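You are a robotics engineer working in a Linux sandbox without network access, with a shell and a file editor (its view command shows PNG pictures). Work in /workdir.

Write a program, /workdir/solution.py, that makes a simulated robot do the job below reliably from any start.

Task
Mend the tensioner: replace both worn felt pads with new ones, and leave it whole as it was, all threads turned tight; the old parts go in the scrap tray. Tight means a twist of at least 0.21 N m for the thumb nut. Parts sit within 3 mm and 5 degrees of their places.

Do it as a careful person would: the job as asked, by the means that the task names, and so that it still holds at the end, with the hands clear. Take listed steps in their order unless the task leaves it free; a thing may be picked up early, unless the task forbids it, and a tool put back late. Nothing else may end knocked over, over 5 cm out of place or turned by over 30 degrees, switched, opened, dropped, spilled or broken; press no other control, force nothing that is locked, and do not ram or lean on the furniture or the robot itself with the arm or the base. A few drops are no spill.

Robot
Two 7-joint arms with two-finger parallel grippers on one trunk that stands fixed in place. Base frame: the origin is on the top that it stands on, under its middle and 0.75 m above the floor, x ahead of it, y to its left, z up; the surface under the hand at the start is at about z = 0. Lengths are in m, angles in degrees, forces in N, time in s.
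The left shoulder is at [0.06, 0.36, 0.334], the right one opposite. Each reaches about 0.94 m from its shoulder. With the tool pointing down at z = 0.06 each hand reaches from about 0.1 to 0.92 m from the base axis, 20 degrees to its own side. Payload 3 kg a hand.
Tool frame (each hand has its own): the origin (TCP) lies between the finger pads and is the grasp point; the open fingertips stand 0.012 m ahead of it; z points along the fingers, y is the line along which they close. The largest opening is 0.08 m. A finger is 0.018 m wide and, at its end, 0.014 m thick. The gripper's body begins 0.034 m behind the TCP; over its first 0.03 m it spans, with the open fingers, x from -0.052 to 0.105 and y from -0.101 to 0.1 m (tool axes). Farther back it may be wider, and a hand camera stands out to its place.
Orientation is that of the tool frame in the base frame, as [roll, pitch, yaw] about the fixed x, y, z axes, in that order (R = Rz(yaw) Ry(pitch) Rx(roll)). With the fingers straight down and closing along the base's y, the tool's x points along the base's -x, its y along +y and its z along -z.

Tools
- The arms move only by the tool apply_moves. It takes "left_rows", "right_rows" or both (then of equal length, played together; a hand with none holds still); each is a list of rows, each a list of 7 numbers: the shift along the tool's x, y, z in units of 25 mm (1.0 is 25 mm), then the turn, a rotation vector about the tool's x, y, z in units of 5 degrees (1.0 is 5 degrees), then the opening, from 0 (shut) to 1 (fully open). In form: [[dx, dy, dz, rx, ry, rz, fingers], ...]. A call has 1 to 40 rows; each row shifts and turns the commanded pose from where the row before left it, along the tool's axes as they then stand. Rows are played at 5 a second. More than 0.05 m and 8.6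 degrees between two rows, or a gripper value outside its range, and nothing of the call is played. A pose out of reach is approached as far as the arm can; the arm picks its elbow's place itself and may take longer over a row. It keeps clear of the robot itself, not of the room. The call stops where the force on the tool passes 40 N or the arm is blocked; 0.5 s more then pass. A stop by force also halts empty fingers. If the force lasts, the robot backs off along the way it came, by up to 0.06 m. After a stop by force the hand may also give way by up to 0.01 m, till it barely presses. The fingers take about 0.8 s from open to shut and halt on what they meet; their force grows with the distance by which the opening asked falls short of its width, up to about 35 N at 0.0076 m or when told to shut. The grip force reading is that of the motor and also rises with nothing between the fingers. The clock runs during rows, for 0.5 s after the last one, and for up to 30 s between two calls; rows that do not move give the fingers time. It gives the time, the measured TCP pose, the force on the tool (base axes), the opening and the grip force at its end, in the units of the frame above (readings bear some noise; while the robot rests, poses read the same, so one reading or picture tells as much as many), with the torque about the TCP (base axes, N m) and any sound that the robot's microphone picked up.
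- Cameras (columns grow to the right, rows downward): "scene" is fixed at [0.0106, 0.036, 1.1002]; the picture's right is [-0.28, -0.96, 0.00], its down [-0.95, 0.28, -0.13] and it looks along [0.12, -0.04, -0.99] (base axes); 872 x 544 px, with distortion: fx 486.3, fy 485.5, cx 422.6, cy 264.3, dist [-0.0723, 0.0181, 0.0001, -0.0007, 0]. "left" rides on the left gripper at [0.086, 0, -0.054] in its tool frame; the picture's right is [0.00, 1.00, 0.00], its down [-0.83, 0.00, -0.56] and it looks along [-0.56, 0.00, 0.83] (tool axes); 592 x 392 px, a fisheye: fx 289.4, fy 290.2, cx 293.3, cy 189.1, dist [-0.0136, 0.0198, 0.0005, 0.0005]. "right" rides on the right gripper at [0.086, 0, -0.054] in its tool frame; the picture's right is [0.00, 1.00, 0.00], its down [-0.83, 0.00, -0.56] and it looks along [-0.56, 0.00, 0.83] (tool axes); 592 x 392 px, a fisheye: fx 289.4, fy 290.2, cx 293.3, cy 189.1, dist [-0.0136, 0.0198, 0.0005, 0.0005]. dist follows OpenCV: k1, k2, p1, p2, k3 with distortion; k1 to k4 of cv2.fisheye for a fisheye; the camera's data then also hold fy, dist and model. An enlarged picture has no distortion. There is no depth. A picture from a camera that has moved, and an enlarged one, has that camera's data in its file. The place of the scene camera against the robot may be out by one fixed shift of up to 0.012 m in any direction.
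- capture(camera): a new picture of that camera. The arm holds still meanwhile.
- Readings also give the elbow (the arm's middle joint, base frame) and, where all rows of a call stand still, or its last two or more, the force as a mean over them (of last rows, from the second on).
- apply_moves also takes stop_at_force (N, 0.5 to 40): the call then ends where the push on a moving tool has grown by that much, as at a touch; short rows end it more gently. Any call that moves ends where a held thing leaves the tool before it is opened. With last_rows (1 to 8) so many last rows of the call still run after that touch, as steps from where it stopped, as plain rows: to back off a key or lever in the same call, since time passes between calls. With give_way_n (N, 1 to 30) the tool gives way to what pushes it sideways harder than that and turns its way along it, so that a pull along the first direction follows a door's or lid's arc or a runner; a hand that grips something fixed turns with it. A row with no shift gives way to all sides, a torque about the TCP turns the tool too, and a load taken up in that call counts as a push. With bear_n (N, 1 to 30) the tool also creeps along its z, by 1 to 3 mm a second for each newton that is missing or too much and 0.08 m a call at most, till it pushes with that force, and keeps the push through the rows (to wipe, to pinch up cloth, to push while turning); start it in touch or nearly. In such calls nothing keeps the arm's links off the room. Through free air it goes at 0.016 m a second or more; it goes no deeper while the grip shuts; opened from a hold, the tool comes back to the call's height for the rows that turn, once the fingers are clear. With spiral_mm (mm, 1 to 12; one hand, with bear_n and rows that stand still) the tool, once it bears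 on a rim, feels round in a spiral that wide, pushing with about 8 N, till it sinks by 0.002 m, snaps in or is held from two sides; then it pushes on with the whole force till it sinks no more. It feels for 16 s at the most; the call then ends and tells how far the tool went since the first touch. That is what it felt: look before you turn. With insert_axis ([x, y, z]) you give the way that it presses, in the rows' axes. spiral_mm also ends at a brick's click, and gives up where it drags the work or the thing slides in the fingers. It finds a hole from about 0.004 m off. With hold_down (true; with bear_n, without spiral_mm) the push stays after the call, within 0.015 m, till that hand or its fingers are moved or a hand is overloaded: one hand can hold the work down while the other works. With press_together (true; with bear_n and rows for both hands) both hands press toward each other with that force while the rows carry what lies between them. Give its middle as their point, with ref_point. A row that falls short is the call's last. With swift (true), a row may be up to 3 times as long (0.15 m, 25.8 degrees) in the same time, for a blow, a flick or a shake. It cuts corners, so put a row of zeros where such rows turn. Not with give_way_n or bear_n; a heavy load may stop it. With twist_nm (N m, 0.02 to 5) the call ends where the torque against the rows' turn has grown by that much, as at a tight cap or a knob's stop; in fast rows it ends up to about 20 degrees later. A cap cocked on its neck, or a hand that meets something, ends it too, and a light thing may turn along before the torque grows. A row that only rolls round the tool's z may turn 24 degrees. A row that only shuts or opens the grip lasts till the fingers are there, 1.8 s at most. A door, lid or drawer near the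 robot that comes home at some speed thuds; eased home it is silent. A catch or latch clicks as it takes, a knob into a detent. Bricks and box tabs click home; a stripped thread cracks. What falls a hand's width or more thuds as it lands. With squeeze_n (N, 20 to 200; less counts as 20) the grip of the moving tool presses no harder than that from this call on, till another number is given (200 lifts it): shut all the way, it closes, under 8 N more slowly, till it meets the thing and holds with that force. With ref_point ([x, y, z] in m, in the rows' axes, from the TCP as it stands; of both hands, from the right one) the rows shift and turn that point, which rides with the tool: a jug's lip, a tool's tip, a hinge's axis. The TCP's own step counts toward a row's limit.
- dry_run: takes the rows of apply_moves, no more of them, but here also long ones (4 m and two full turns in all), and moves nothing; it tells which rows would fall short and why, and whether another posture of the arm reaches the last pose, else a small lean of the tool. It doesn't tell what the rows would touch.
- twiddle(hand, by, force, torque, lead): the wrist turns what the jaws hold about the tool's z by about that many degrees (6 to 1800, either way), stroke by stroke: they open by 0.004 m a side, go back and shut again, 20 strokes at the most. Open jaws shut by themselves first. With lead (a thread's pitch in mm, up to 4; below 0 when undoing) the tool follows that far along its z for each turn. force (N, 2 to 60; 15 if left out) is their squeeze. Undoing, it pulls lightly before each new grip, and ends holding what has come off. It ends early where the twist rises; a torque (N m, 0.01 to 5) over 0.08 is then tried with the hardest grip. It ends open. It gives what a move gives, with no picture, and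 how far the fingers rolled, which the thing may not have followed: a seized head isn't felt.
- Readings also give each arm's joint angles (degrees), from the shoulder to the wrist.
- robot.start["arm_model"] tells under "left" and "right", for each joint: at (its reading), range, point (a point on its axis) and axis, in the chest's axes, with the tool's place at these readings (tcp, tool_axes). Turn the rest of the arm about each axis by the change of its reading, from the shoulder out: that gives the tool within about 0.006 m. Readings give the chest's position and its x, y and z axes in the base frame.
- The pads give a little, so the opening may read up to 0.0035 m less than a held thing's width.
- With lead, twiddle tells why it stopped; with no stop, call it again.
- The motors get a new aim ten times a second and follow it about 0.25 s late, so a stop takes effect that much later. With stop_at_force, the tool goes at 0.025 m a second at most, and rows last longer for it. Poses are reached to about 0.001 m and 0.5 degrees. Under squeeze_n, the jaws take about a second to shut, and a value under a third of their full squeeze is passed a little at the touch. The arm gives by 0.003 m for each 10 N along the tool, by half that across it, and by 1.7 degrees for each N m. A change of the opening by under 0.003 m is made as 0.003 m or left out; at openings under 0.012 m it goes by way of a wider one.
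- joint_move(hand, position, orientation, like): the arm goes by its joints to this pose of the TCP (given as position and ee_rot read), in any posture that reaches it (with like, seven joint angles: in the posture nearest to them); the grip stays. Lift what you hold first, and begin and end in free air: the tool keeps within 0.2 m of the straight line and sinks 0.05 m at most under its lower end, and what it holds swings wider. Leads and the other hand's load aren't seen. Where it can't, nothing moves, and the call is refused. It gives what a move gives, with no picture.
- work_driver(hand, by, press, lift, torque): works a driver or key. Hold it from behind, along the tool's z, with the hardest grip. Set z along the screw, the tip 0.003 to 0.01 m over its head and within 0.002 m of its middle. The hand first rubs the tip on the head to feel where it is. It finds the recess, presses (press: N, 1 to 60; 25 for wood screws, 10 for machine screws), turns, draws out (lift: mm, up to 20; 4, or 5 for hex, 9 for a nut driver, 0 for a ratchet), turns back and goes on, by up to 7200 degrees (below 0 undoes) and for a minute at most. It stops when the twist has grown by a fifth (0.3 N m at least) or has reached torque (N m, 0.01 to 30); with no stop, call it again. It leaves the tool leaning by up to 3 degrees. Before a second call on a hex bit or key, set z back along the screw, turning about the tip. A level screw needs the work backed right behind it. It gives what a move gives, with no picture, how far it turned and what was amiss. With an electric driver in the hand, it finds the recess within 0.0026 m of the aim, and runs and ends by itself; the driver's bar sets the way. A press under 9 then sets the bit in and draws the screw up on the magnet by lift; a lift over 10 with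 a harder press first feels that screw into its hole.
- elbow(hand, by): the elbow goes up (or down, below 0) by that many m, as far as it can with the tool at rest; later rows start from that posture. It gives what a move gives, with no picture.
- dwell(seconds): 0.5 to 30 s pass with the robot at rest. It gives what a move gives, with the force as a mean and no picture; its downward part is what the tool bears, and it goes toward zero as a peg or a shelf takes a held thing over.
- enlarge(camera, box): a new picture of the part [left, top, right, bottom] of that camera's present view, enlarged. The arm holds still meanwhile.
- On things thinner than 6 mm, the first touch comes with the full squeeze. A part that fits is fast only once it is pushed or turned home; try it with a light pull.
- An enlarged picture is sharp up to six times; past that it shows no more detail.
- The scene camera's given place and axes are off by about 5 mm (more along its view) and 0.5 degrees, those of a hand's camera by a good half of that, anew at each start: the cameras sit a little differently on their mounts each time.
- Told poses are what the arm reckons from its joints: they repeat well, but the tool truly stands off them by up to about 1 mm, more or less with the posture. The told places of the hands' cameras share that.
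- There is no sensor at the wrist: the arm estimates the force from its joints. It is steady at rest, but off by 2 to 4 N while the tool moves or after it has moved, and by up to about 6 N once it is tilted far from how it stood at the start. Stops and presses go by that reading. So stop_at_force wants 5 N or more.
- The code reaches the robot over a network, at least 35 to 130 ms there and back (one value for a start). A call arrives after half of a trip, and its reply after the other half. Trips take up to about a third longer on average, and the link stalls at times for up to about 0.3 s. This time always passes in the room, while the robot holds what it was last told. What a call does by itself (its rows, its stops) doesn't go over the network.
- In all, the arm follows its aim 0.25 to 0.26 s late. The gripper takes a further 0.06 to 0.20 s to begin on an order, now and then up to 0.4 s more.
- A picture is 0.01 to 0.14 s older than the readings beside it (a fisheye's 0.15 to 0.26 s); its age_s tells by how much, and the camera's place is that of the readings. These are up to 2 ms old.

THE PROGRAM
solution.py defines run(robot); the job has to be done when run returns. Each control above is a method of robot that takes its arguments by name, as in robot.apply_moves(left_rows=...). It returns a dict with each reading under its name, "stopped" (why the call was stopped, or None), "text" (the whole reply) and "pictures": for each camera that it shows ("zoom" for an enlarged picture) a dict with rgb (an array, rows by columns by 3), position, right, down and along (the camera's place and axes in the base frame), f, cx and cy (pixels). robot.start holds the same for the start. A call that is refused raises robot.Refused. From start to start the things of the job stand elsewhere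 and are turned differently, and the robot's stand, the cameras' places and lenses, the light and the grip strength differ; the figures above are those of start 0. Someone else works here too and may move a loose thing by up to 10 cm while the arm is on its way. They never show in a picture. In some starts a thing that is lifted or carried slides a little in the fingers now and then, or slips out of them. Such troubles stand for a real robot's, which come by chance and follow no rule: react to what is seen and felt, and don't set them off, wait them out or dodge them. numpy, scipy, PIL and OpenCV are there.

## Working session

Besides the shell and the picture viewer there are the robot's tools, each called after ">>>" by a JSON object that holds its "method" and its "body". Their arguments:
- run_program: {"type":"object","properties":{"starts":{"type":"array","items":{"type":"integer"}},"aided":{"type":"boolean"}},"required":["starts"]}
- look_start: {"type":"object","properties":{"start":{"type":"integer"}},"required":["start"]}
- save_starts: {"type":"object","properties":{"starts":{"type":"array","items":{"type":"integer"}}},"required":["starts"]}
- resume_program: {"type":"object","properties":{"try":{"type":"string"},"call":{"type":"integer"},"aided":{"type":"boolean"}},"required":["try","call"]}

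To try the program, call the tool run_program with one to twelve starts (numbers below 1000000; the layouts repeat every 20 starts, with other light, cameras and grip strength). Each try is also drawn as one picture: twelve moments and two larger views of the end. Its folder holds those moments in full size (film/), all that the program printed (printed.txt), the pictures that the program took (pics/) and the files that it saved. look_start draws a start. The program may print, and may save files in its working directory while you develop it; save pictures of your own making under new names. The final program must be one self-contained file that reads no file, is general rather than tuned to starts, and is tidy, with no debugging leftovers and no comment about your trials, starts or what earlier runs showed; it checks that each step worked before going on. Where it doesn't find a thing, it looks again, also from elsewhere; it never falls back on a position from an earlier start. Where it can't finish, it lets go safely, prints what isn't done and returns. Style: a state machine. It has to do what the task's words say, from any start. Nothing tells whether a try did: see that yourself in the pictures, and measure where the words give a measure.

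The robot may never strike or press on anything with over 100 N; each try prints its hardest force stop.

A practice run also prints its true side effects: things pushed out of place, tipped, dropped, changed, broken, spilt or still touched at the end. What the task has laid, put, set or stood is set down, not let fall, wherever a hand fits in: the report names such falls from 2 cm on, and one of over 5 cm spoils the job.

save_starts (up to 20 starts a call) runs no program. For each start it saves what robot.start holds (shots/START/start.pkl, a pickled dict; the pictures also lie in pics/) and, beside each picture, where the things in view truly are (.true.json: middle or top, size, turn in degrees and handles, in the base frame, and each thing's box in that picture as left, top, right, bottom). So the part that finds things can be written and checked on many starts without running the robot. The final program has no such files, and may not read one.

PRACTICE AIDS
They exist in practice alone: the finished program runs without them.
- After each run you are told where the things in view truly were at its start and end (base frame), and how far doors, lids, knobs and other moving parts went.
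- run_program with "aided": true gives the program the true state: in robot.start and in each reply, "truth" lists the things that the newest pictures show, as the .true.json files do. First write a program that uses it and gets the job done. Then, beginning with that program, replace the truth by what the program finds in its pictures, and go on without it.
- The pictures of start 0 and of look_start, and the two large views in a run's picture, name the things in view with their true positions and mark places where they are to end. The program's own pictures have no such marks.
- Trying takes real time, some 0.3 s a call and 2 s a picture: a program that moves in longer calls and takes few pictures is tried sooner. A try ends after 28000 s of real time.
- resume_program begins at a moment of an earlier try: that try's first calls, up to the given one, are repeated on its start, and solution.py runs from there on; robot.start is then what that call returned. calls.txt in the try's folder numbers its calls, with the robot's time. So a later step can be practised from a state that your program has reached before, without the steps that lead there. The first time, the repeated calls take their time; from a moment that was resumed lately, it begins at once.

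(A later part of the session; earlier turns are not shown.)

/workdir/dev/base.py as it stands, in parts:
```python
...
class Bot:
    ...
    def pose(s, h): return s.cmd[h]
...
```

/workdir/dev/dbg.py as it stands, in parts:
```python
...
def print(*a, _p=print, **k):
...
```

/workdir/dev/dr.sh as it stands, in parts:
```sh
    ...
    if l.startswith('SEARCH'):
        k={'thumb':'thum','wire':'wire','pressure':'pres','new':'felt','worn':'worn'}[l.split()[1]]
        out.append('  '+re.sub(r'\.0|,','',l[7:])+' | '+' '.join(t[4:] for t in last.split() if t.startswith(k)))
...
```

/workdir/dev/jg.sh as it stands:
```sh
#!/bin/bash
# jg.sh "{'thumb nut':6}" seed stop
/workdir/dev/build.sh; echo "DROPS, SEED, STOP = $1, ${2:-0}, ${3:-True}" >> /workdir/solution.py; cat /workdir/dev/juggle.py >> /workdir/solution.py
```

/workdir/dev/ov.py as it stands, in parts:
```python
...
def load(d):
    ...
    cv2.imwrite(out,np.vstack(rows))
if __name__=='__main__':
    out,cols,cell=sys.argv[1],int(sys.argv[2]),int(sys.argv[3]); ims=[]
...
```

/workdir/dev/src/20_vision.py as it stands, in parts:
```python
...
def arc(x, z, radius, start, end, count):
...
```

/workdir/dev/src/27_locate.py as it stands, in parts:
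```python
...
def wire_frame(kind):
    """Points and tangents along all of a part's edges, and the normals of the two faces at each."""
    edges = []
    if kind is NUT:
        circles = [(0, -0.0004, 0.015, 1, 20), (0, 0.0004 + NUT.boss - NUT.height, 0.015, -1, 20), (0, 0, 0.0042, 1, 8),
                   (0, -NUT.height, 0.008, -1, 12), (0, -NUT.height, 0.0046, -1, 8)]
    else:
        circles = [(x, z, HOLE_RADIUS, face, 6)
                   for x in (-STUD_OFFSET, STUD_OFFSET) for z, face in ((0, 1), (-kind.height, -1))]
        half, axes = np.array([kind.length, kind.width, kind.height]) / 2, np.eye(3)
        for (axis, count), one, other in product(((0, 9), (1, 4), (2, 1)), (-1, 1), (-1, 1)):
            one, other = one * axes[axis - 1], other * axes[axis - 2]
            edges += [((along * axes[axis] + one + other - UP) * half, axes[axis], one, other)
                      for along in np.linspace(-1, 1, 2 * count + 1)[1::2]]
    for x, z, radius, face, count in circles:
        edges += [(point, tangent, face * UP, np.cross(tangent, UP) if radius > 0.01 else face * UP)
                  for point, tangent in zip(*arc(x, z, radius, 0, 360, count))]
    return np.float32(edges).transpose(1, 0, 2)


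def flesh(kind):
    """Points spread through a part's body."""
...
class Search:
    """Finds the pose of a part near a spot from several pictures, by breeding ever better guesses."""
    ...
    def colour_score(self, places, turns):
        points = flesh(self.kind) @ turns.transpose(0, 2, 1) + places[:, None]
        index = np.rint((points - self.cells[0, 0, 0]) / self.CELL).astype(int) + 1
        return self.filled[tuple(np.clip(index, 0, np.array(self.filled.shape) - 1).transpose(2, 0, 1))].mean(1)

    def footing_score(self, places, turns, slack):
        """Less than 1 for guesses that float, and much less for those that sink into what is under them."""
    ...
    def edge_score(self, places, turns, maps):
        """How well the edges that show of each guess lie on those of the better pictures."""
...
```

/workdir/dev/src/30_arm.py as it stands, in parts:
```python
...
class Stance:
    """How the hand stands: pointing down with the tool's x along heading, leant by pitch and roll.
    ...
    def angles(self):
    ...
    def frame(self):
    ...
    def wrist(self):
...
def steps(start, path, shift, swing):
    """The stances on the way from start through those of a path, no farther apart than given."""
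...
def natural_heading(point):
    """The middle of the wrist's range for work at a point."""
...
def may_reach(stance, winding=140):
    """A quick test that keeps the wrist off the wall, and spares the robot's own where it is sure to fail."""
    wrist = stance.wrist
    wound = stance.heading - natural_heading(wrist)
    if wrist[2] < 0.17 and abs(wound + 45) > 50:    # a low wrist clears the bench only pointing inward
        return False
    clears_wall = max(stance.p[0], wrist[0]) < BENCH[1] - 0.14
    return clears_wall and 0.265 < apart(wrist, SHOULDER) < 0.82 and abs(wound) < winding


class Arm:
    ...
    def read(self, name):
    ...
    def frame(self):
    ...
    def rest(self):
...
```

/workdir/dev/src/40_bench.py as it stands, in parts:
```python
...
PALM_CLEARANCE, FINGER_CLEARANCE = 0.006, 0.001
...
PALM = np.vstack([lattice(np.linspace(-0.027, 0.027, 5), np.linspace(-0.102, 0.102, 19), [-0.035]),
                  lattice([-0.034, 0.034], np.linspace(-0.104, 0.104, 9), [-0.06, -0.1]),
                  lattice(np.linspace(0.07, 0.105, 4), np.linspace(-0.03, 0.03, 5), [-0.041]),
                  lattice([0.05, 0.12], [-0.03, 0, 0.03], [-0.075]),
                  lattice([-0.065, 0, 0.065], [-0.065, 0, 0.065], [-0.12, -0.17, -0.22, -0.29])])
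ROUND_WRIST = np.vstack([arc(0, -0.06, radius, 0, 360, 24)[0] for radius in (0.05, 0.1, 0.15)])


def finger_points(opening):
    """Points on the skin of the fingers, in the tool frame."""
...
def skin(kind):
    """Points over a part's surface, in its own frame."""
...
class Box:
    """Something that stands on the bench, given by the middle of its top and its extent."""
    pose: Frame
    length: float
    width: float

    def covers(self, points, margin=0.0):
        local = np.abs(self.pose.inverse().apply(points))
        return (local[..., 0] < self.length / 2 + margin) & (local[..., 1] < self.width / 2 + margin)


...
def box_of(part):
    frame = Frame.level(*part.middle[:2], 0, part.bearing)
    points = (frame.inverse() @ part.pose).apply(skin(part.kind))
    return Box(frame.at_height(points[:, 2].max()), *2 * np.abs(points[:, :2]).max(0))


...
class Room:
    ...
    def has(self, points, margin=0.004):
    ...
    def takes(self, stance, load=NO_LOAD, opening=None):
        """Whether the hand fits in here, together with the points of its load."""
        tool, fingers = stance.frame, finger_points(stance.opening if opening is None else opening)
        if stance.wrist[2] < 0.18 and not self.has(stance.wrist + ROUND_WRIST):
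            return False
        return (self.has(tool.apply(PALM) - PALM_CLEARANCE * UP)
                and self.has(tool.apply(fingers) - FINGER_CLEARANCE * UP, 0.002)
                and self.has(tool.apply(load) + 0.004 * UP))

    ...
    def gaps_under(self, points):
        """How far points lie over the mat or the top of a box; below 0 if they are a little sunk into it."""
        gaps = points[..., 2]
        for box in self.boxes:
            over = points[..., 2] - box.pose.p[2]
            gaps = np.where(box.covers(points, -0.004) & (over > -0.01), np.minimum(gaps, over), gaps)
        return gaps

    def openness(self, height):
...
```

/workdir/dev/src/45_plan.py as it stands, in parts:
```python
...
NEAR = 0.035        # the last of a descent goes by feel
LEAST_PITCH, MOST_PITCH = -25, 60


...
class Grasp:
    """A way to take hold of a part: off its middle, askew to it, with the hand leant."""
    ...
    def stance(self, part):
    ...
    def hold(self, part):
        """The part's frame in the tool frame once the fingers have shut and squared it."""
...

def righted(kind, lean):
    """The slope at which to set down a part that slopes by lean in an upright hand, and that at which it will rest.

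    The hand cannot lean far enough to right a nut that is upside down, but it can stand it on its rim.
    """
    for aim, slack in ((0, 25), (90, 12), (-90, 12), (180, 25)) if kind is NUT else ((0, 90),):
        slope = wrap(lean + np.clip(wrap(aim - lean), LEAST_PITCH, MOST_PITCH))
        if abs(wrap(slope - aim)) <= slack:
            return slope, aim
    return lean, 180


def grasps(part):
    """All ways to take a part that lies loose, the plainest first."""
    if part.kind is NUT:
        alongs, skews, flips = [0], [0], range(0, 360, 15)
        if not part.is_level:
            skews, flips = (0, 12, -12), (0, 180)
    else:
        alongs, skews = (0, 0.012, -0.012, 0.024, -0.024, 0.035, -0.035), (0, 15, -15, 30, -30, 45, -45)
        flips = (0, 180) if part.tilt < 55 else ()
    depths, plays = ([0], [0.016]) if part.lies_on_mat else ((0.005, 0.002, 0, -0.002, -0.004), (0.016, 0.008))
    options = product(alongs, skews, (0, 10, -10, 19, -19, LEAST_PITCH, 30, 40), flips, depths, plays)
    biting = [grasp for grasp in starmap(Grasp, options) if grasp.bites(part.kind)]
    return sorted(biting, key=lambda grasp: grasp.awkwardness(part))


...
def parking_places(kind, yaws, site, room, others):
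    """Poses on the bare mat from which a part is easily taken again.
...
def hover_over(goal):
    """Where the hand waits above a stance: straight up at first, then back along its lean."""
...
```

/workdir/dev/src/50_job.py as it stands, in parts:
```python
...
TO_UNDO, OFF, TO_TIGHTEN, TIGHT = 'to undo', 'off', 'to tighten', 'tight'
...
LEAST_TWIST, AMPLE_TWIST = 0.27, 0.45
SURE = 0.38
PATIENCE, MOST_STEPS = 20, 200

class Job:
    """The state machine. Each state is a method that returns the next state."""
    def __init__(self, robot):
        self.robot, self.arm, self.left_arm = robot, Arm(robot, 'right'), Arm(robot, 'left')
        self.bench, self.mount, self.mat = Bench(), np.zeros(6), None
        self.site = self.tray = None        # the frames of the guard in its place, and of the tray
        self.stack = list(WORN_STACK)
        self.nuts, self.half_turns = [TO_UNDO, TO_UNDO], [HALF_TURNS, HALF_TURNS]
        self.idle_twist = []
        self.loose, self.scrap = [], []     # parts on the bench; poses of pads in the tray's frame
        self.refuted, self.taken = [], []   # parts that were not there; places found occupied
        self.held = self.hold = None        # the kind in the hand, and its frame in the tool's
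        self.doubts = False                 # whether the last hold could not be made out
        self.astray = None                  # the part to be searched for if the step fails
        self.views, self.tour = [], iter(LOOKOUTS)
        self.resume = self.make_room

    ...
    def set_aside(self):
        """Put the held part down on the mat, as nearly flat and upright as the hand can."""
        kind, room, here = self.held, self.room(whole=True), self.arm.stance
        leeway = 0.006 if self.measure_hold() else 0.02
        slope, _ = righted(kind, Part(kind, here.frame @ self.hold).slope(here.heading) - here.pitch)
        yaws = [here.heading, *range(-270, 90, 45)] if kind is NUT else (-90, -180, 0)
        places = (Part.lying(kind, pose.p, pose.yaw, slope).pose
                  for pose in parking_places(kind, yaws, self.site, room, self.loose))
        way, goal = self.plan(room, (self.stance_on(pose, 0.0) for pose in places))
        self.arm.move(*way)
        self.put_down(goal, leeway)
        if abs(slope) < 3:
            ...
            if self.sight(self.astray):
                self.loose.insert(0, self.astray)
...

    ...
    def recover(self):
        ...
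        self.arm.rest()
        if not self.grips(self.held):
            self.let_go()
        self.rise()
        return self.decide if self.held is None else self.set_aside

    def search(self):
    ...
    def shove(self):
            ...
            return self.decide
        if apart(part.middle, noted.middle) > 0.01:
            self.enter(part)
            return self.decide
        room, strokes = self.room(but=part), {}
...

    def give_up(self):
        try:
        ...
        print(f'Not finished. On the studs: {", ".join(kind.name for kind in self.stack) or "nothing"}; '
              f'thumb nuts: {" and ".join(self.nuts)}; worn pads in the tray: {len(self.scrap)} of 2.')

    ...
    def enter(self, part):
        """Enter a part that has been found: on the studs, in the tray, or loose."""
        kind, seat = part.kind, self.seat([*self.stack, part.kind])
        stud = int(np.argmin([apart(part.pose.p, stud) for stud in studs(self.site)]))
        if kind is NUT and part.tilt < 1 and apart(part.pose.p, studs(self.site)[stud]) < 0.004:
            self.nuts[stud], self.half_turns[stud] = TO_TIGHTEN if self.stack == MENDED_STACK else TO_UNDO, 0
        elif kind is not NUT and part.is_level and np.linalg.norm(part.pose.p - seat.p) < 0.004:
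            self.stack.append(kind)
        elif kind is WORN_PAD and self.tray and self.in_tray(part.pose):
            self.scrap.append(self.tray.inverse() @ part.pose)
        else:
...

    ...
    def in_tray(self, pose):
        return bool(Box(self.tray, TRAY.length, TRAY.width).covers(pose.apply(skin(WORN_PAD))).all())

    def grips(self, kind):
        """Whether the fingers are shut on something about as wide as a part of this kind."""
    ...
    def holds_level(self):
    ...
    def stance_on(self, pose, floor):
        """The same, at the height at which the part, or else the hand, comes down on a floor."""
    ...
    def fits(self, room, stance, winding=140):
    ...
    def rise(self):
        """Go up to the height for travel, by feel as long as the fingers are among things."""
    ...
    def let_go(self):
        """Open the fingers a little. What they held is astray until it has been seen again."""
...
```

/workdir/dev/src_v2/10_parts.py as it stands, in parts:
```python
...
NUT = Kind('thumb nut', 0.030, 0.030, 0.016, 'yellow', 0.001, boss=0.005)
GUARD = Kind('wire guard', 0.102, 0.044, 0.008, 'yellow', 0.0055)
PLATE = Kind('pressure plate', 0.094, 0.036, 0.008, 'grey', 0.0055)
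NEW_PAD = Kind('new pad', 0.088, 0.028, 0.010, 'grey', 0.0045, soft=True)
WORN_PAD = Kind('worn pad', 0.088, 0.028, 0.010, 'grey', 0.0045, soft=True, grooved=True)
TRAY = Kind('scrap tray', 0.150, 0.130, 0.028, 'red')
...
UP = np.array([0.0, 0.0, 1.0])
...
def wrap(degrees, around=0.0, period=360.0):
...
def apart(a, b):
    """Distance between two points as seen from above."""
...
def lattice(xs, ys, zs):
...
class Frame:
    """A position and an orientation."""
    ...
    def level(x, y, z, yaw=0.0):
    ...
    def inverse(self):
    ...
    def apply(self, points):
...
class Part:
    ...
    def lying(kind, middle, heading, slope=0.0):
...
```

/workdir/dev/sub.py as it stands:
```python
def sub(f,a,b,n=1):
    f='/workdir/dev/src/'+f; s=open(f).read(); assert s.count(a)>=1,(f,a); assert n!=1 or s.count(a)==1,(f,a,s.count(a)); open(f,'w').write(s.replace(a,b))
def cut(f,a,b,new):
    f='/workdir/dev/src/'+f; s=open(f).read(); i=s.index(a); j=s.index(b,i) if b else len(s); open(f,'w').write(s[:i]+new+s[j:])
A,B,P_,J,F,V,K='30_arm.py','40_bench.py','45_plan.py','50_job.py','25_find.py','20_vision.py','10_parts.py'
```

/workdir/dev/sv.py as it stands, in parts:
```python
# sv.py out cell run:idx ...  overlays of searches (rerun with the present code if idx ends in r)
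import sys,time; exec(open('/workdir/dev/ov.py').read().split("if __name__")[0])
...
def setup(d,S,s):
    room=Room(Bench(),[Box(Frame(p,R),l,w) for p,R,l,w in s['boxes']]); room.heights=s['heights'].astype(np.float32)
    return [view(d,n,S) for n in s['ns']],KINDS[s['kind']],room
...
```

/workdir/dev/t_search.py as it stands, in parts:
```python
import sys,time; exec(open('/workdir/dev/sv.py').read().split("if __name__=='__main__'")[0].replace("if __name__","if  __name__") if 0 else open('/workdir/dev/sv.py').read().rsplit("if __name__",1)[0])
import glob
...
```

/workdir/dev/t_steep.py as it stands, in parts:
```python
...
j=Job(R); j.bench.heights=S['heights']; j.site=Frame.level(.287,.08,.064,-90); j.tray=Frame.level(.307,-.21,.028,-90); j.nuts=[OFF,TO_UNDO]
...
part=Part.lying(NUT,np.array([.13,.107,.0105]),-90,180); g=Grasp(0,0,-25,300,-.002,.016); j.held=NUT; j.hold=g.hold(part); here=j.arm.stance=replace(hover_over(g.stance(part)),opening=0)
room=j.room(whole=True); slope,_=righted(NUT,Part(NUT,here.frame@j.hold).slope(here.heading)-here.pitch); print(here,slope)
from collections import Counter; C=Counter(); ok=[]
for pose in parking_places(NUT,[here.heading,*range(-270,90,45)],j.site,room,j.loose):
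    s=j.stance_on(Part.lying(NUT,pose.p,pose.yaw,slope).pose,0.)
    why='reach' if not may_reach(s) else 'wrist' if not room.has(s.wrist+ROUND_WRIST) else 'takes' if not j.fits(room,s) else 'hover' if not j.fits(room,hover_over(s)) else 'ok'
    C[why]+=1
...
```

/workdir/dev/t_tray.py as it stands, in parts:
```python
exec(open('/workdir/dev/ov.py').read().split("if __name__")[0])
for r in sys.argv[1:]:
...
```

```bash
cd /workdir/dev/src; python - <<'E'
exec(open('../sub.py').read()); L='27_locate.py'
# plate: only its broad faces show edges
sub(L,"""            one, other = one * axes[axis - 1], other * axes[axis - 2]
            edges += [((along * axes[axis] + one + other - UP) * half, axes[axis], one, other)
                      for along in np.linspace(-1, 1, 2 * count + 1)[1::2]]
""","""            one, other = one * axes[axis - 1], other * axes[axis - 2]
            faces = [(one + other) * UP] * 2 if kind is PLATE else [one, other]     # its sides mirror the mat
            edges += [((along * axes[axis] + one + other - UP) * half, axes[axis], *faces)
                      for along in np.linspace(-1, 1, 2 * count + 1)[1::2]]
""")
sub(B,"""ROUND_WRIST = np.vstack([arc(0, -0.06, radius, 0, 360, 24)[0] for radius in (0.05, 0.1, 0.15)])
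""","")
sub(B,"""        if stance.wrist[2] < 0.18 and not self.has(stance.wrist + ROUND_WRIST):
            return False
""","")
sub(A,"abs(wound + 45) > 50","abs(wound + 45) > 35")
sub(J,"""        yaws = [here.heading, *range(-270, 90, 45)] if kind is NUT else (-90, -180, 0)
""","""        yaws = [here.heading, *range(-270, 90, 45 if self.holds_level() else 15)] if kind is NUT else (-90, -180, 0)
""")
# what fell is picked up again
sub(J,"""        self.astray = None                  # the part to be searched for if the step fails
""","""        self.astray = None                  # the part to be searched for if the step fails
        self.fell = False                   # whether that part was not set down but slipped out
""")
sub(J,"""        if not self.grips(self.held):
            self.let_go()
        self.rise()
""","""        if not self.grips(self.held):
            self.fell |= self.held is not None
            self.let_go()
        self.rise()
""")
sub(J,"""        \"\"\"Enter a part that has been found: on the studs, in the tray, or loose.\"\"\"
        kind, seat = part.kind, self.seat([*self.stack, part.kind])
""","""        \"\"\"Enter a part that has been found. What fell where it belongs counts as loose, to be set down anew.\"\"\"
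        kind, seat = part.kind, self.seat([*self.stack, part.kind])
        fell, self.fell = self.fell, False
""")
sub(J,"""        elif kind is not NUT and part.is_level and np.linalg.norm(part.pose.p - seat.p) < 0.004:
            self.stack.append(kind)
        elif kind is WORN_PAD and self.tray and self.in_tray(part.pose):
""","""        elif kind is not NUT and part.is_level and np.linalg.norm(part.pose.p - seat.p) < 0.004 and not fell:
            self.stack.append(kind)
        elif kind is WORN_PAD and self.in_tray(part.pose) and not fell:
""")
sub(J,"""        return bool(Box(self.tray, TRAY.length, TRAY.width).covers(pose.apply(skin(WORN_PAD))).all())
""","""        return bool(self.tray and Box(self.tray, TRAY.length, TRAY.width).covers(pose.apply(skin(WORN_PAD))).all())
""")
sub(J,"""        if apart(part.middle, noted.middle) > 0.01:
            self.enter(part)
""","""        if apart(part.middle, noted.middle) > 0.01 or part.kind is WORN_PAD and self.in_tray(part.pose):
            self.enter(part)
""")
sub(J,"PATIENCE, MOST_STEPS = 20, 200","PATIENCE, MOST_STEPS = 20, 160")
E
cd /workdir; sed -i "s/'wrist' if not room.has(s.wrist+ROUND_WRIST) else //; s/range(-270,90,45)/range(-270,90,15)/" dev/t_steep.py; time python dev/t_steep.py; python dev/t_search.py 027_start427:12 027_start424:27 | grep press
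```

```text
Stance(p=array([0.15557109, 0.12176347, 0.12      ]), heading=np.float64(30.00000000000003), pitch=-25, roll=0.0, opening=0) -95.0
takes [ 0.233 -0.037  0.016] [-135.   60.   -0.] [0.36 0.09 0.12]
takes [ 0.231 -0.035  0.016] [-120.   60.   -0.] [0.32 0.12 0.12]
Counter({'reach': 3386, 'takes': 669})
427 8 press old 0.62 t21 new 0.67 [192 118  15] t22->22 | true ([193, 119, 14], 23) 7s
427 9 press old 0.35 t7 new 0.38 [172 113   9] t173->7 | true ([170, 108, 4], 0) 7s
424 4 press old 0.55 t18 new 0.60 [227 128  76] t162->18 | true ([228, 128, 76], 18) 7s
424 5 press old 0.48 t1 new 0.48 [125 140  13] t179->0 | true ([126, 140, 10], 8) 7s
424 7 press old 0.45 t169 new 0.44 [107 126  12] t6->6 | true ([110, 127, 8], 7) 7s
424 21 press old 0.32 t112 new 0.32 [ 541 -364   18] t99->81 | true ([107, 125, 4], 0) 7s
424 22 press old 0.26 t161 new 0.28 [ 712 -143   41] t50->50 | true ([107, 125, 4], 0) 6s
424 23 press old 0.48 t72 new 0.40 [ 517 -153   43] t102->78 | true ([107, 125, 4], 0) 8s
424 24 press old 0.48 t107 new 0.45 [ 513 -146   44] t77->77 | true ([107, 125, 4], 0) 7s
424 25 press old 0.48 t70 new 0.39 [ 504 -171   55] t64->64 | true ([107, 125, 4], 0) 6s
424 26 press old 0.37 t70 new 0.39 [455 -61  26] t105->75 | true ([107, 125, 4], 0) 6s
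real	0m24.123s
user	0m24.234s
sys	0m0.072s
```

```bash
cd /workdir; grep -n "ROUND_WRIST\|self.fell\|MOST_STEPS =" dev/src/*.py; cat >> dev/t_steep.py <<'E'
C=Counter()
for pose in parking_places(NUT,[here.heading,*range(-270,90,15)],j.site,room,j.loose):
    s=j.stance_on(Part.lying(NUT,pose.p,pose.yaw,slope).pose,0.)
    if not may_reach(s): continue
    t=s.frame; load=j.hold.apply(skin(NUT)); P=t.apply(PALM)-PALM_CLEARANCE*UP
    key=(room.has(P[:-36]),room.has(P[-36:]),room.has(t.apply(finger_points(.04))-FINGER_CLEARANCE*UP,.002),room.has(t.apply(load)+.004*UP))
    C[key]+=1
    if C[key]<3: print(key,s.p.round(3),s.angles.round(),'low',P[:,2].min().round(4))
print(C)
import cv2; h=room.heights; im=cv2.applyColorMap(np.uint8(np.minimum(1,h/.2)*255),cv2.COLORMAP_JET)[::-1,::-1]; cv2.imwrite('/tmp/a.png',cv2.resize(im,None,fx=3,fy=3,interpolation=0))
E
python dev/t_steep.py | tail -12
```

```text
dev/src/50_job.py:18:PATIENCE, MOST_STEPS = 20, 160
dev/src/50_job.py:36:        self.fell = False                   # whether that part was not set down but slipped out
dev/src/50_job.py:293:            self.fell |= self.held is not None
dev/src/50_job.py:384:        fell, self.fell = self.fell, False
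takes [ 0.233 -0.037  0.016] [-135.   60.   -0.] [0.36 0.09 0.12]
takes [ 0.231 -0.035  0.016] [-120.   60.   -0.] [0.32 0.12 0.12]
Counter({'reach': 3386, 'takes': 669})
(False, False, True, True) [ 0.233 -0.037  0.016] [-135.   60.   -0.] low 0.0042
(False, False, True, True) [ 0.231 -0.035  0.016] [-120.   60.   -0.] low 0.0042
(False, True, True, True) [ 0.222 -0.049  0.016] [-75.  60.   0.] low 0.0042
(False, True, True, True) [ 0.255 -0.064  0.016] [-90.  60.   0.] low 0.0042
(True, False, True, True) [0.159 0.145 0.016] [-60.  60.   0.] low 0.0042
(True, False, True, True) [0.162 0.161 0.016] [-75.  60.   0.] low 0.0042
(False, False, False, True) [ 0.251 -0.027  0.016] [-165.   60.   -0.] low 0.0042
(False, False, False, True) [0.213 0.011 0.016] [-105.   60.   -0.] low 0.0042
Counter({(False, False, True, True): 469, (True, False, True, True): 104, (False, True, True, True): 93, (False, False, False, True): 3})
```

View /tmp/a.png

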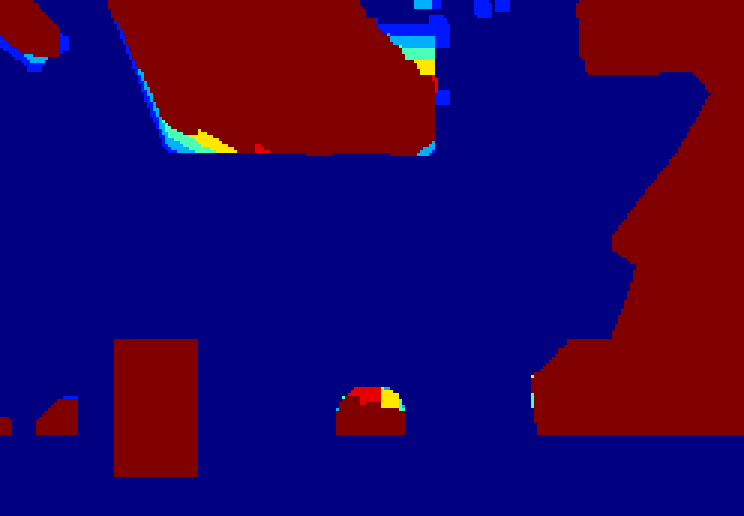

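View /workdir/runs/027_start420/pics/000_scene.png

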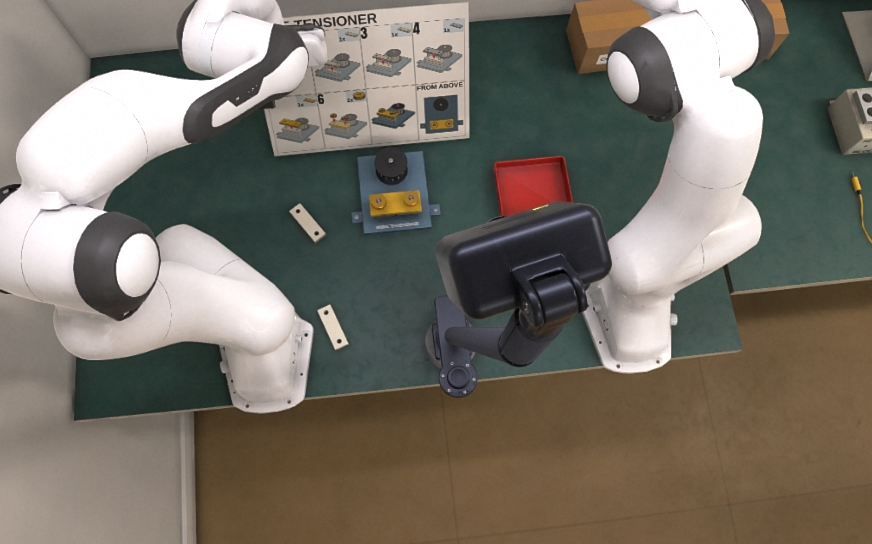

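```bash
cd /workdir/dev/src; python - <<'E'
exec(open('../sub.py').read())
sub(P_,"LEAST_PITCH, MOST_PITCH = -25, 60\n","LEAST_PITCH = -25\n")
cut(P_,"def righted(kind, lean):","def grasps(part):",'''def righted(kind, lean):
    """The slope at which to set down a part that slopes by lean in an upright hand, and that at which it will rest.

    The hand cannot lean far enough to right a nut that is upside down, but it can stand it on its rim.
    """
    aims = ((0, 40, 30), (90, 16, 50), (-90, 16, 50), (180, 25, 30)) if kind is NUT else ((0, 90, 30),)
    for aim, slack, most_pitch in aims:
        slope = wrap(lean + np.clip(wrap(aim - lean), LEAST_PITCH, most_pitch))
        if abs(wrap(slope - aim)) <= slack:
            return slope, aim
    return lean, 180


''')
sub(A,"abs(wound + 45) > 35","abs(wound + 45) > 45")
E
cd /workdir; cat > dev/t_steep.py <<'E'
exec(open('/workdir/dev/ov.py').read().split("if __name__")[0]); exec(open('/workdir/dev/src/50_job.py').read())
import glob,re,time
from collections import Counter
class R:
    start={f'{s}_{k}':v for s in('left','right') for k,v in dict(position=[.3,0,.3],ee_rot=[180,0,-90],opening=.03).items()}
for d in sorted(glob.glob('/workdir/runs/026*')+glob.glob('/workdir/runs/027*')):
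    S=load(d); tr=[s['truth'] for s in S['seen'] if s['truth']]
    g=[s for s in S['seen'] if s['kind']=='wire guard' and s['state']=='measure'][-1]
    j=Job(R); j.bench.heights=S['heights']; j.site=Frame(g['p'],g['R']); j.tray=Frame.level(g['p'][0]+.02,g['p'][1]-.29,.028,-90); j.nuts=[OFF,TO_UNDO]
    pads={}
    for T in tr[:8]:
        for t in T:
            if t['name'].startswith('felt'): pads.setdefault(t['name'],t)
    j.loose=[Part(NEW_PAD,Frame.level(*t.get('centre',t.get('top'))[:2],.01,t['yaw'])) for t in pads.values()]
    part=Part.lying(NUT,np.array([.13,.107,.0105]),-90,180); g=Grasp(0,0,-25,300,-.002,.016); j.held=NUT; j.hold=g.hold(part); here=j.arm.stance=replace(hover_over(g.stance(part)),opening=0)
    room=j.room(whole=True); slope,_=righted(NUT,Part(NUT,here.frame@j.hold).slope(here.heading)-here.pitch)
    C=Counter(); ok=[]; t0=time.time()
    for pose in parking_places(NUT,[here.heading,*range(-270,90,15)],j.site,room,j.loose):
        s=j.stance_on(Part.lying(NUT,pose.p,pose.yaw,slope).pose,0.)
        why='reach' if not may_reach(s) else 'takes' if not j.fits(room,s) else 'hover' if not j.fits(room,hover_over(s)) else 'ok'
        C[why]+=1
        if why=='ok': ok.append(s)
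        if len(ok)>=12: break
    print(d[-3:],j.site.p.round(2)[:2],len(j.loose),slope,dict(C),ok and (ok[0].p.round(3),ok[0].angles.round()),'%.0fs'%(time.time()-t0))
E
python dev/t_steep.py
```

```text
400 [0.29 0.08] 1 -105.0 {'reach': 3982, 'takes': 1185, 'hover': 125, 'ok': 12} (array([ 0.408, -0.445,  0.019]), array([-255.,   50.,    0.])) 22s
401 [ 0.29 -0.02] 1 -105.0 {'reach': 41, 'ok': 12, 'hover': 4} (array([0.213, 0.115, 0.019]), array([-105.,   50.,    0.])) 1s
402 [0.29 0.08] 1 -105.0 {'reach': 2533, 'takes': 1019, 'hover': 68, 'ok': 2} (array([ 0.393, -0.46 ,  0.019]), array([-255.,   50.,    0.])) 19s
403 [ 0.29 -0.02] 1 -105.0 {'reach': 39, 'ok': 12, 'hover': 1} (array([0.294, 0.155, 0.019]), array([-150.,   50.,   -0.])) 1s
404 [0.24 0.13] 1 -105.0 {'takes': 855, 'reach': 884, 'hover': 5, 'ok': 2} (array([ 0.21 , -0.034,  0.019]), array([-90.,  50.,  -0.])) 14s
405 [0.29 0.03] 1 -105.0 {'reach': 195, 'hover': 77, 'ok': 12, 'takes': 7} (array([0.309, 0.2  , 0.019]), array([-150.,   50.,   -0.])) 2s
406 [0.29 0.18] 1 -105.0 {'reach': 3330, 'takes': 1300, 'ok': 12, 'hover': 53} (array([0.255, 0.026, 0.019]), array([-90.,  50.,  -0.])) 19s
407 [0.24 0.08] 1 -105.0 {'takes': 291, 'reach': 1173, 'hover': 52, 'ok': 12} (array([ 0.438, -0.23 ,  0.019]), array([-105.,   50.,    0.])) 6s
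420 [0.29 0.08] 1 -105.0 {'reach': 3101, 'takes': 937, 'hover': 4} [] 20s
421 [ 0.29 -0.02] 1 -105.0 {'reach': 56, 'ok': 12, 'hover': 2, 'takes': 5} (array([0.213, 0.115, 0.019]), array([-105.,   50.,    0.])) 1s
424 [0.24 0.13] 1 -105.0 {'takes': 920, 'reach': 1053, 'ok': 2, 'hover': 3} (array([ 0.21 , -0.034,  0.019]), array([-90.,  50.,  -0.])) 14s
427 [0.24 0.08] 1 -105.0 {'takes': 756, 'reach': 2938, 'hover': 74} [] 19s
```

```bash
cd /workdir; cat > dev/t_ik.py <<'E'
import pickle,glob,numpy as np
from scipy.spatial.transform import Rotation as Ro
from scipy.optimize import least_squares
exec(open('/workdir/dev/ov.py').read().split("if __name__")[0])
st=pickle.load(open(sorted(glob.glob('/workdir/shots/*/start.pkl'))[0],'rb')); M=st['arm_model']['right']
if 'joints' in M: J=M['joints']; M=dict(M,**{k:[j[k] for j in J] for k in J[0]})
rng=np.array(M['range']); print(rng.tolist())
def fk(q):
    R=np.eye(3);t=np.zeros(3);pts=[]
    for a,p,ax,qq in zip(M['at'],M['point'],M['axis'],q):
        pts.append(R@p+t+[0,0,.334])
        r=Ro.from_rotvec(np.array(ax)*np.radians(qq-a)).as_matrix(); t=t+R@(np.array(p)-r@p); R=R@r
    return Frame(R@M['tcp']+t+[0,0,.334], R@np.array(M['tool_axes']).T),pts
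def ik(s,q0):
    def res(q):
        f,_=fk(q); e=s.frame.inverse()@f
        return np.r_[e.p*1000,Ro.from_matrix(e.R).as_rotvec()*200,(q-q0)*.01]
    r=least_squares(res,np.clip(q0,rng[:,0]+1.1,rng[:,1]-1.1),bounds=(rng[:,0]+1,rng[:,1]-1)); return r.x,np.abs(r.fun[:6]).max()
for p in ([.2,0,.019],[.4,-.3,.019]):
  for w in range(-135,136,30):
    p=np.array(p); h=natural_heading(p)+w; q=np.array(M['at'],float); s0=Stance(np.array([.4,-.15,.3]),-130)
    for s in steps(s0,[s0,Stance(p+[0,0,.1],h),Stance(p+[0,0,.1],h,50),Stance(p,h,50)],.08,20): q,e=ik(s,q)
    _,pts=fk(q); print(p[:2],'wound %4.0f'%(h-natural_heading(s.wrist)),'err %.1f'%e,q.round().astype(int),'elbow z %.2f  j6 z %.3f'%(pts[3][2],pts[5][2]),'off',((pts[5]-s.wrist)*1000).round())
E
timeout 500 python dev/t_ik.py
```

```text
[[-164.0, 164.0], [-99.0, 99.0], [-164.0, 164.0], [6.0, 174.0], [-164.0, 164.0], [-33.0, 179.0], [-209.0, 119.0]]
[0.2 0. ] wound -113 err 0.0 [ 25  30  26 142  54  43  21] elbow z 0.57  j6 z 0.215 off [-61. -10.  63.]
[0.2 0. ] wound  -89 err 0.0 [ 30  35  24 132  24  56  24] elbow z 0.55  j6 z 0.214 off [-45. -44.  62.]
[0.2 0. ] wound  -66 err 0.0 [ 40  38  20 123   6  69  19] elbow z 0.54  j6 z 0.216 off [-24. -55.  64.]
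[0.2 0. ] wound  -45 err 0.0 [ 52  39  16 119 -10  75   8] elbow z 0.53  j6 z 0.219 off [ -9. -57.  67.]
[0.2 0. ] wound  -24 err 0.0 [ 63  37  13 122 -25  74  -3] elbow z 0.54  j6 z 0.219 off [  4. -57.  67.]
[0.2 0. ] wound   -1 err 0.0 [ 70  33  12 130 -44  67 -10] elbow z 0.56  j6 z 0.218 off [ 23. -53.  66.]
[0.2 0. ] wound   23 err 0.0 [ 73  28  12 140 -69  59 -12] elbow z 0.57  j6 z 0.218 off [ 45. -38.  66.]
[0.2 0. ] wound   51 err 0.0 [  70   24   12  149 -102   53  -10] elbow z 0.59  j6 z 0.219 off [57. -7. 66.]
[0.2 0. ] wound   87 err 0.0 [  71   22    6  155 -139   49   -5] elbow z 0.60  j6 z 0.219 off [49. 29. 67.]
[0.2 0. ] wound  135 err 87.2 [  69   24    0  163    0  -32 -180] elbow z 0.59  j6 z 0.197 off [ 5. 12. 45.]
[ 0.4 -0.3] wound -110 err 0.0 [ -8  25   0 147  66  53  10] elbow z 0.59  j6 z 0.219 off [-25.  52.  66.]
[ 0.4 -0.3] wound  -87 err 0.0 [ -5  29   1 138  39  60  11] elbow z 0.57  j6 z 0.218 off [-49.  31.  66.]
[ 0.4 -0.3] wound  -66 err 0.0 [  2  32   0 130  18  67   7] elbow z 0.56  j6 z 0.219 off [-56.   9.  67.]
[ 0.4 -0.3] wound  -45 err 0.0 [ 13  33  -3 127   1  69  -1] elbow z 0.55  j6 z 0.220 off [-56.  -8.  67.]
[ 0.4 -0.3] wound  -24 err 0.0 [ 23  32  -5 131 -16  66  -9] elbow z 0.56  j6 z 0.219 off [-52. -25.  67.]
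[ 0.4 -0.3] wound   -3 err 0.0 [ 30  29  -6 138 -36  58 -13] elbow z 0.57  j6 z 0.218 off [-38. -45.  66.]
[ 0.4 -0.3] wound   20 err 0.0 [ 33  25  -5 147 -65  51 -11] elbow z 0.59  j6 z 0.218 off [ -7. -58.  66.]
[ 0.4 -0.3] wound   48 err 0.0 [  32   22   -5  155 -100   47   -4] elbow z 0.60  j6 z 0.219 off [ 31. -47.  67.]
[ 0.4 -0.3] wound   84 err 0.0 [  40   21  -16  160 -139   46    5] elbow z 0.60  j6 z 0.219 off [ 56. -11.  67.]
[ 0.4 -0.3] wound  135 err 28.0 [ 163  -20 -152  164 -163   52  -18] elbow z 0.61  j6 z 0.224 off [57. 24. 72.]
```

```bash
cd /workdir/dev/src; python - <<'E'
exec(open('../sub.py').read())
sub(A,"""    if wrist[2] < 0.17 and abs(wound + 45) > 45:    # a low wrist clears the bench only pointing inward
""","""    if wrist[2] < 0.17 and wound > 55:      # a low wrist does not clear the bench when it points outward
""")
sub(B,"""                  lattice([-0.065, 0, 0.065], [-0.065, 0, 0.065], [-0.12, -0.17, -0.22, -0.29])])""",
"""                  *[arc(0, -back, 0.065, 0, 360, 12)[0] for back in (0.12, 0.17, 0.22, 0.29)]])""")
E
cd /workdir; python dev/t_steep.py
```

```text
400 [0.29 0.08] 1 -105.0 {'takes': 712, 'reach': 405, 'hover': 58, 'ok': 12} (array([0.184, 0.18 , 0.019]), array([ 0., 50.,  0.])) 6s
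401 [ 0.29 -0.02] 1 -105.0 {'takes': 14, 'ok': 12, 'hover': 3, 'reach': 6} (array([0.213, 0.115, 0.019]), array([-105.,   50.,    0.])) 1s
402 [0.29 0.08] 1 -105.0 {'takes': 428, 'reach': 203, 'hover': 27, 'ok': 12} (array([0.125, 0.138, 0.019]), array([-15.,  50.,   0.])) 4s
403 [ 0.29 -0.02] 1 -105.0 {'reach': 17, 'takes': 17, 'ok': 12, 'hover': 2} (array([0.294, 0.155, 0.019]), array([-150.,   50.,   -0.])) 1s
404 [0.24 0.13] 1 -105.0 {'takes': 292, 'reach': 97, 'hover': 5, 'ok': 12} (array([ 0.397, -0.307,  0.019]), array([-45.,  50.,   0.])) 4s
405 [0.29 0.03] 1 -105.0 {'reach': 69, 'hover': 56, 'takes': 47, 'ok': 12} (array([0.309, 0.2  , 0.019]), array([-150.,   50.,   -0.])) 1s
406 [0.29 0.18] 1 -105.0 {'takes': 595, 'reach': 251, 'hover': 18, 'ok': 12} (array([0.21 , 0.026, 0.019]), array([-90.,  50.,  -0.])) 5s
407 [0.24 0.08] 1 -105.0 {'takes': 640, 'hover': 68, 'reach': 628, 'ok': 12} (array([ 0.425, -0.231,  0.019]), array([-120.,   50.,   -0.])) 6s
420 [0.29 0.08] 1 -105.0 {'takes': 782, 'reach': 670, 'ok': 12, 'hover': 11} (array([0.184, 0.18 , 0.019]), array([ 0., 50.,  0.])) 7s
421 [ 0.29 -0.02] 1 -105.0 {'takes': 17, 'ok': 12, 'hover': 3, 'reach': 6} (array([0.213, 0.115, 0.019]), array([-105.,   50.,    0.])) 1s
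424 [0.24 0.13] 1 -105.0 {'takes': 301, 'reach': 107, 'hover': 3, 'ok': 12} (array([ 0.4  , -0.291,  0.019]), array([-60.,  50.,   0.])) 4s
427 [0.24 0.08] 1 -105.0 {'takes': 720, 'hover': 47, 'reach': 674, 'ok': 12} (array([ 0.397, -0.307,  0.019]), array([-45.,  50.,   0.])) 7s
```

```bash
cd /workdir/dev/src; python - <<'E'
exec(open('../sub.py').read()); L='27_locate.py'
sub(L,"""        points = flesh(self.kind) @ turns.transpose(0, 2, 1) + places[:, None]
        index""","""        points = flesh(self.kind) @ turns.transpose(0, 2, 1) + places[:, None]
        if self.kind is PLATE:      # only its upper face has its colour
            points += turns[:, None, :, 2] * np.sign(turns[:, None, 2:, 2]) * PLATE.height / 2
        index""")
E
cd /workdir; python dev/t_search.py 027_start427:12 027_start424:27 026_start400:3 | grep press; sed -i 's/^PATIENCE, MOST_STEPS = .*/PATIENCE, MOST_STEPS = 10, 80/' dev/juggle.py; dev/jg.sh "{'thumb nut':3}" 0 True
```

```text
427 8 press old 0.62 t21 new 0.69 [192 118  15] t159->21 | true ([193, 119, 14], 23) 7s
427 9 press old 0.35 t7 new 0.35 [172 113  10] t7->7 | true ([170, 108, 4], 0) 7s
424 4 press old 0.55 t18 new 0.61 [227 128  76] t18->18 | true ([228, 128, 76], 18) 8s
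424 5 press old 0.48 t1 new 0.47 [125 140  13] t180->0 | true ([126, 140, 10], 8) 8s
424 7 press old 0.45 t169 new 0.40 [ 21 273  21] t98->82 | true ([110, 127, 8], 7) 7s
424 21 press old 0.32 t112 new 0.39 [ 540 -397   50] t91->89 | true ([107, 125, 4], 0) 7s
424 22 press old 0.26 t161 new 0.29 [ 661 -227   74] t71->71 | true ([107, 125, 4], 0) 5s
424 23 press old 0.48 t72 new 0.44 [ 507 -164   50] t117->63 | true ([107, 125, 4], 0) 7s
424 24 press old 0.48 t107 new 0.44 [ 518 -156   43] t64->64 | true ([107, 125, 4], 0) 7s
424 25 press old 0.48 t70 new 0.31 [ 509 -169   61] t64->64 | true ([107, 125, 4], 0) 7s
424 26 press old 0.37 t70 new 0.36 [ 521 -187   21] t97->83 | true ([107, 125, 4], 0) 7s
400 0 press old 0.29 t174 new 0.30 [418  87  88] t48->48 | true ([449, 102, 18], 60) 7s
1962 /workdir/solution.py
```

```bash
cd /workdir; cat > dev/t_true.py <<'E'
import sys; exec(open('/workdir/dev/sv.py').read().rsplit("if __name__",1)[0])
KEY={'thumb nut':'thumb','wire guard':'wire','pressure plate':'pressure','new pad':'felt','worn pad':'worn'}
for a in sys.argv[1:]:
    r,i=a.split(':'); d='/workdir/runs/'+r; S=load(d); s=S['searches'][int(i)]; vs,kind,room=setup(d,S,s); se=Search(vs,kind,s['spot'],room)
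    tr=[t for t in s['truth'] if t['name'].startswith(KEY[kind.name])][0]; print(tr)
    maps=[np.minimum(1,cv2.GaussianBlur(e,(0,0),1)*2.5) for e in se.edges]
    c=np.array(tr.get('centre',tr.get('top')))
    for sl in {tr.get('tilt',0),-tr.get('tilt',0)}:
        p=Part.lying(kind,c,tr['yaw'],sl).pose; P,T=p.p[None],p.R[None]
        print('true',sl,se.edge_score(P,T,maps),se.colour_score(P,T),se.footing_score(P,T,.0008))
    P,T=s['p'][None],s['R'][None]; print('found',se.edge_score(P,T,maps),se.colour_score(P,T),se.footing_score(P,T,.0008))
    print([((b.pose.p*1000).round().tolist(),round(b.length*1000)) for b in room.boxes[11:]]); print([(t['name'],t.get('centre')) for t in s['truth']])
E
python dev/t_true.py 027_start427:9 027_start424:7
```

```text
{'name': 'pressure plate', 'centre': [0.17, 0.108, 0.004], 'size': [0.094, 0.036, 0.008], 'yaw': -84.0, 'tilt': 0, 'foot_top_z': [0.0, 0.008]}
true 0 [0.63805502] [0.83333333] [0.00315111]
found [0.38023625] [0.69791667] [0.99611494]
[([192.0, -210.0, 28.0], 150), ([318.0, -210.0, 28.0], 150), ([390.0, -239.0, 8.0], 102), ([255.0, -79.0, 16.0], 29), ([178.0, 55.0, 16.0], 29), ([121.0, 164.0, 10.0], 88), ([303.0, 253.0, 10.0], 88)]
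[('felt pad', [0.113, 0.161, 0.005]), ('felt pad', [0.304, 0.252, 0.005]), ('pressure plate', [0.17, 0.108, 0.004]), ('wire guard', [0.39, -0.24, 0.004]), ('thumb nut', [0.255, -0.079, 0.008]), ('thumb nut', [0.142, 0.066, 0.008]), ('worn felt pad', [0.238, 0.08, 0.033]), ('worn felt pad', [0.238, 0.081, 0.043]), ('scrap tray', None), ('leaflet', [0.499, 0.137, 0.133]), ('scrap tray', [0.257, -0.21, 0.014])]
{'name': 'pressure plate', 'centre': [0.11, 0.127, 0.008], 'size': [0.094, 0.036, 0.008], 'yaw': -63.0, 'tilt': 7, 'foot_top_z': [0.0, 0.016]}
true -7 [0.29209583] [0.83333333] [0.16534466]
true 7 [0.38649032] [0.80208333] [0.00026628]
found [0.43150543] [0.82291667] [0.99536871]
[([193.0, -159.0, 28.0], 150), ([319.0, -159.0, 28.0], 150), ([167.0, 103.0, 8.0], 102), ([239.0, -20.0, 16.0], 29), ([178.0, 171.0, 16.0], 29), ([92.0, 160.0, 10.0], 88), ([304.0, 293.0, 10.0], 88), ([471.0, -144.0, 10.0], 88)]
[('felt pad', [0.047, 0.155, 0.005]), ('felt pad', [0.304, 0.292, 0.005]), ('pressure plate', [0.11, 0.127, 0.008]), ('wire guard', [0.168, 0.102, 0.004]), ('thumb nut', [0.239, -0.02, 0.008]), ('thumb nut', [0.178, 0.171, 0.008]), ('worn felt pad', [0.238, 0.13, 0.033]), ('worn felt pad', [0.238, 0.13, 0.043]), ('scrap tray', None), ('scrap tray', [0.257, -0.16, 0.014]), ('leaflet', [0.533, 0.029, 0.133])]
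```

```bash
cd /workdir/dev/src; python - <<'E'
exec(open('../sub.py').read()); L='27_locate.py'
sub(B,"""    length: float
    width: float

    def covers""","""    length: float
    width: float
    loose: bool = False

    def covers""")
sub(B,"*2 * np.abs(points[:, :2]).max(0))","*2 * np.abs(points[:, :2]).max(0), loose=True)")
sub(B,"""            over = points[..., 2] - box.pose.p[2]
            gaps =""","""            over = points[..., 2] - box.pose.p[2]
            if box.loose:       # it may have been knocked aside
                over = np.abs(over)
            gaps =""")
E
cd /workdir; sed -i 's/Box(Frame(p,R),l,w) for p,R,l,w in/Box(Frame(p,R),l,w,p[2]<.02 and l<.11 and w>.02) for p,R,l,w in/' dev/sv.py; python dev/t_search.py 027_start427:12 027_start424:9 027_start420:6 027_start421:6 | cut -c1-130; dev/jg.sh "{'thumb nut':3}" 0 True
```

```text
427 0 thumb old 0.60 t7 new 0.60 [178  56   9] t7->0 | true ([178, 55, 8], 0) 6s
427 1 wire  old 0.65 t172 new 0.66 [128  98  11] t173->7 | true ([129, 98, 10], 7) 8s
427 2 wire  old 0.63 t8 new 0.63 [128  98  12] t172->8 | true ([129, 98, 10], 7) 9s
427 3 wire  old 0.66 t3 new 0.66 [185  83  20] t177->0 | true ([186, 83, 19], 3) 8s
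427 5 wire  old 0.66 t177 new 0.66 [188 101  20] t3->0 | true ([189, 101, 19], 3) 8s
427 6 wire  old 0.50 t174 new 0.50 [163 145  16] t7->7 | true ([163, 145, 15], 1) 8s
427 8 press old 0.62 t21 new 0.70 [192 118  15] t159->21 | true ([193, 119, 14], 23) 8s
427 9 press old 0.35 t7 new 0.69 [170 108   5] t2->0 | true ([170, 108, 4], 0) 7s
427 10 worn  old 0.63 t174 new 0.63 [164  92  19] t6->6 | true ([164, 92, 19], 7) 7s
427 11 worn  old 0.62 t176 new 0.69 [200  90  17] t2->0 | true ([200, 90, 17], 0) 7s
424 0 thumb old 0.64 t1 new 0.65 [178 171   7] t0->0 | true ([178, 171, 8], 0) 6s
424 1 wire  old 0.62 t18 new 0.62 [227 129  76] t18->18 | true ([228, 128, 76], 18) 8s
424 2 wire  old 0.59 t159 new 0.59 [189 100  13] t159->21 | true ([189, 99, 13], 22) 8s
424 3 wire  old 0.68 t0 new 0.68 [167 103   5] t180->0 | true ([167, 102, 4], 0) 8s
424 4 press old 0.55 t18 new 0.61 [227 128  76] t18->18 | true ([228, 128, 76], 18) 8s
424 5 press old 0.48 t1 new 0.74 [125 141   9] t174->6 | true ([126, 140, 10], 8) 8s
424 7 press old 0.45 t169 new 0.69 [109 127   7] t5->5 | true ([110, 127, 8], 7) 7s
420 0 thumb old 0.68 t177 new 0.68 [129 107   9] t177->180 | true ([130, 107, 8], 180) 6s
421 0 thumb old 0.56 t2 new 0.56 [267 -47  72] t4->0 | true ([268, -48, 72], 0) 6s
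421 1 wire  old 0.59 t12 new 0.59 [181 -15  17] t12->12 | true ([181, -14, 16], 167) 8s
421 2 wire  old 0.58 t171 new 0.58 [225 -22  11] t9->9 | true ([224, -21, 11], 168) 8s
421 3 wire  old 0.58 t9 new 0.58 [224 -21  11] t171->9 | true ([224, -21, 11], 168) 8s
421 4 wire  old 0.63 t171 new 0.63 [221   5  12] t171->9 | true ([220, 5, 11], 169) 8s
421 5 wire  old 0.60 t174 new 0.60 [211   0  12] t6->6 | true ([210, 0, 10], 172) 8s
1965 /workdir/solution.py
```

```bash
cd /workdir; sed -i 's/^SURE = 0.38/SURE = 0.45/' dev/src/50_job.py; dev/jg.sh "{'thumb nut':3}" 0 True; cat dev/dr.sh
```

```text
1965 /workdir/solution.py
#!/bin/bash
# dr.sh run_start [n] : drops, searches, takes, troubles
python - "$@" <<'P'
import sys,re
n=int(sys.argv[2]) if len(sys.argv)>2 else 40; skip=int(sys.argv[3]) if len(sys.argv)>3 else 0; last=''; out=[]
for l in open(f'/workdir/runs/{sys.argv[1]}/log.txt'):
    l=l.strip()
    if l.startswith('truth'): last=l
    if l.startswith('SEARCH'):
        k={'thumb':'thum','wire':'wire','pressure':'pres','new':'felt','worn':'worn'}[l.split()[1]]
        out.append('  '+re.sub(r'\.0|,','',l[7:])+' | '+' '.join(t[4:] for t in last.split() if t.startswith(k)))
    elif l.startswith('take'): out.append('  '+re.sub(r'\w+=','',l))
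    elif l.startswith('TROUBLE') and 'test drop' not in l or l.startswith('DROP') or l.startswith('STATE shove'): out.append(re.sub(r'stopped in row \d+ \(right hand\): |; the comm.*','',l)[:100])
print('\n'.join(out[skip:skip+n]))
P
```

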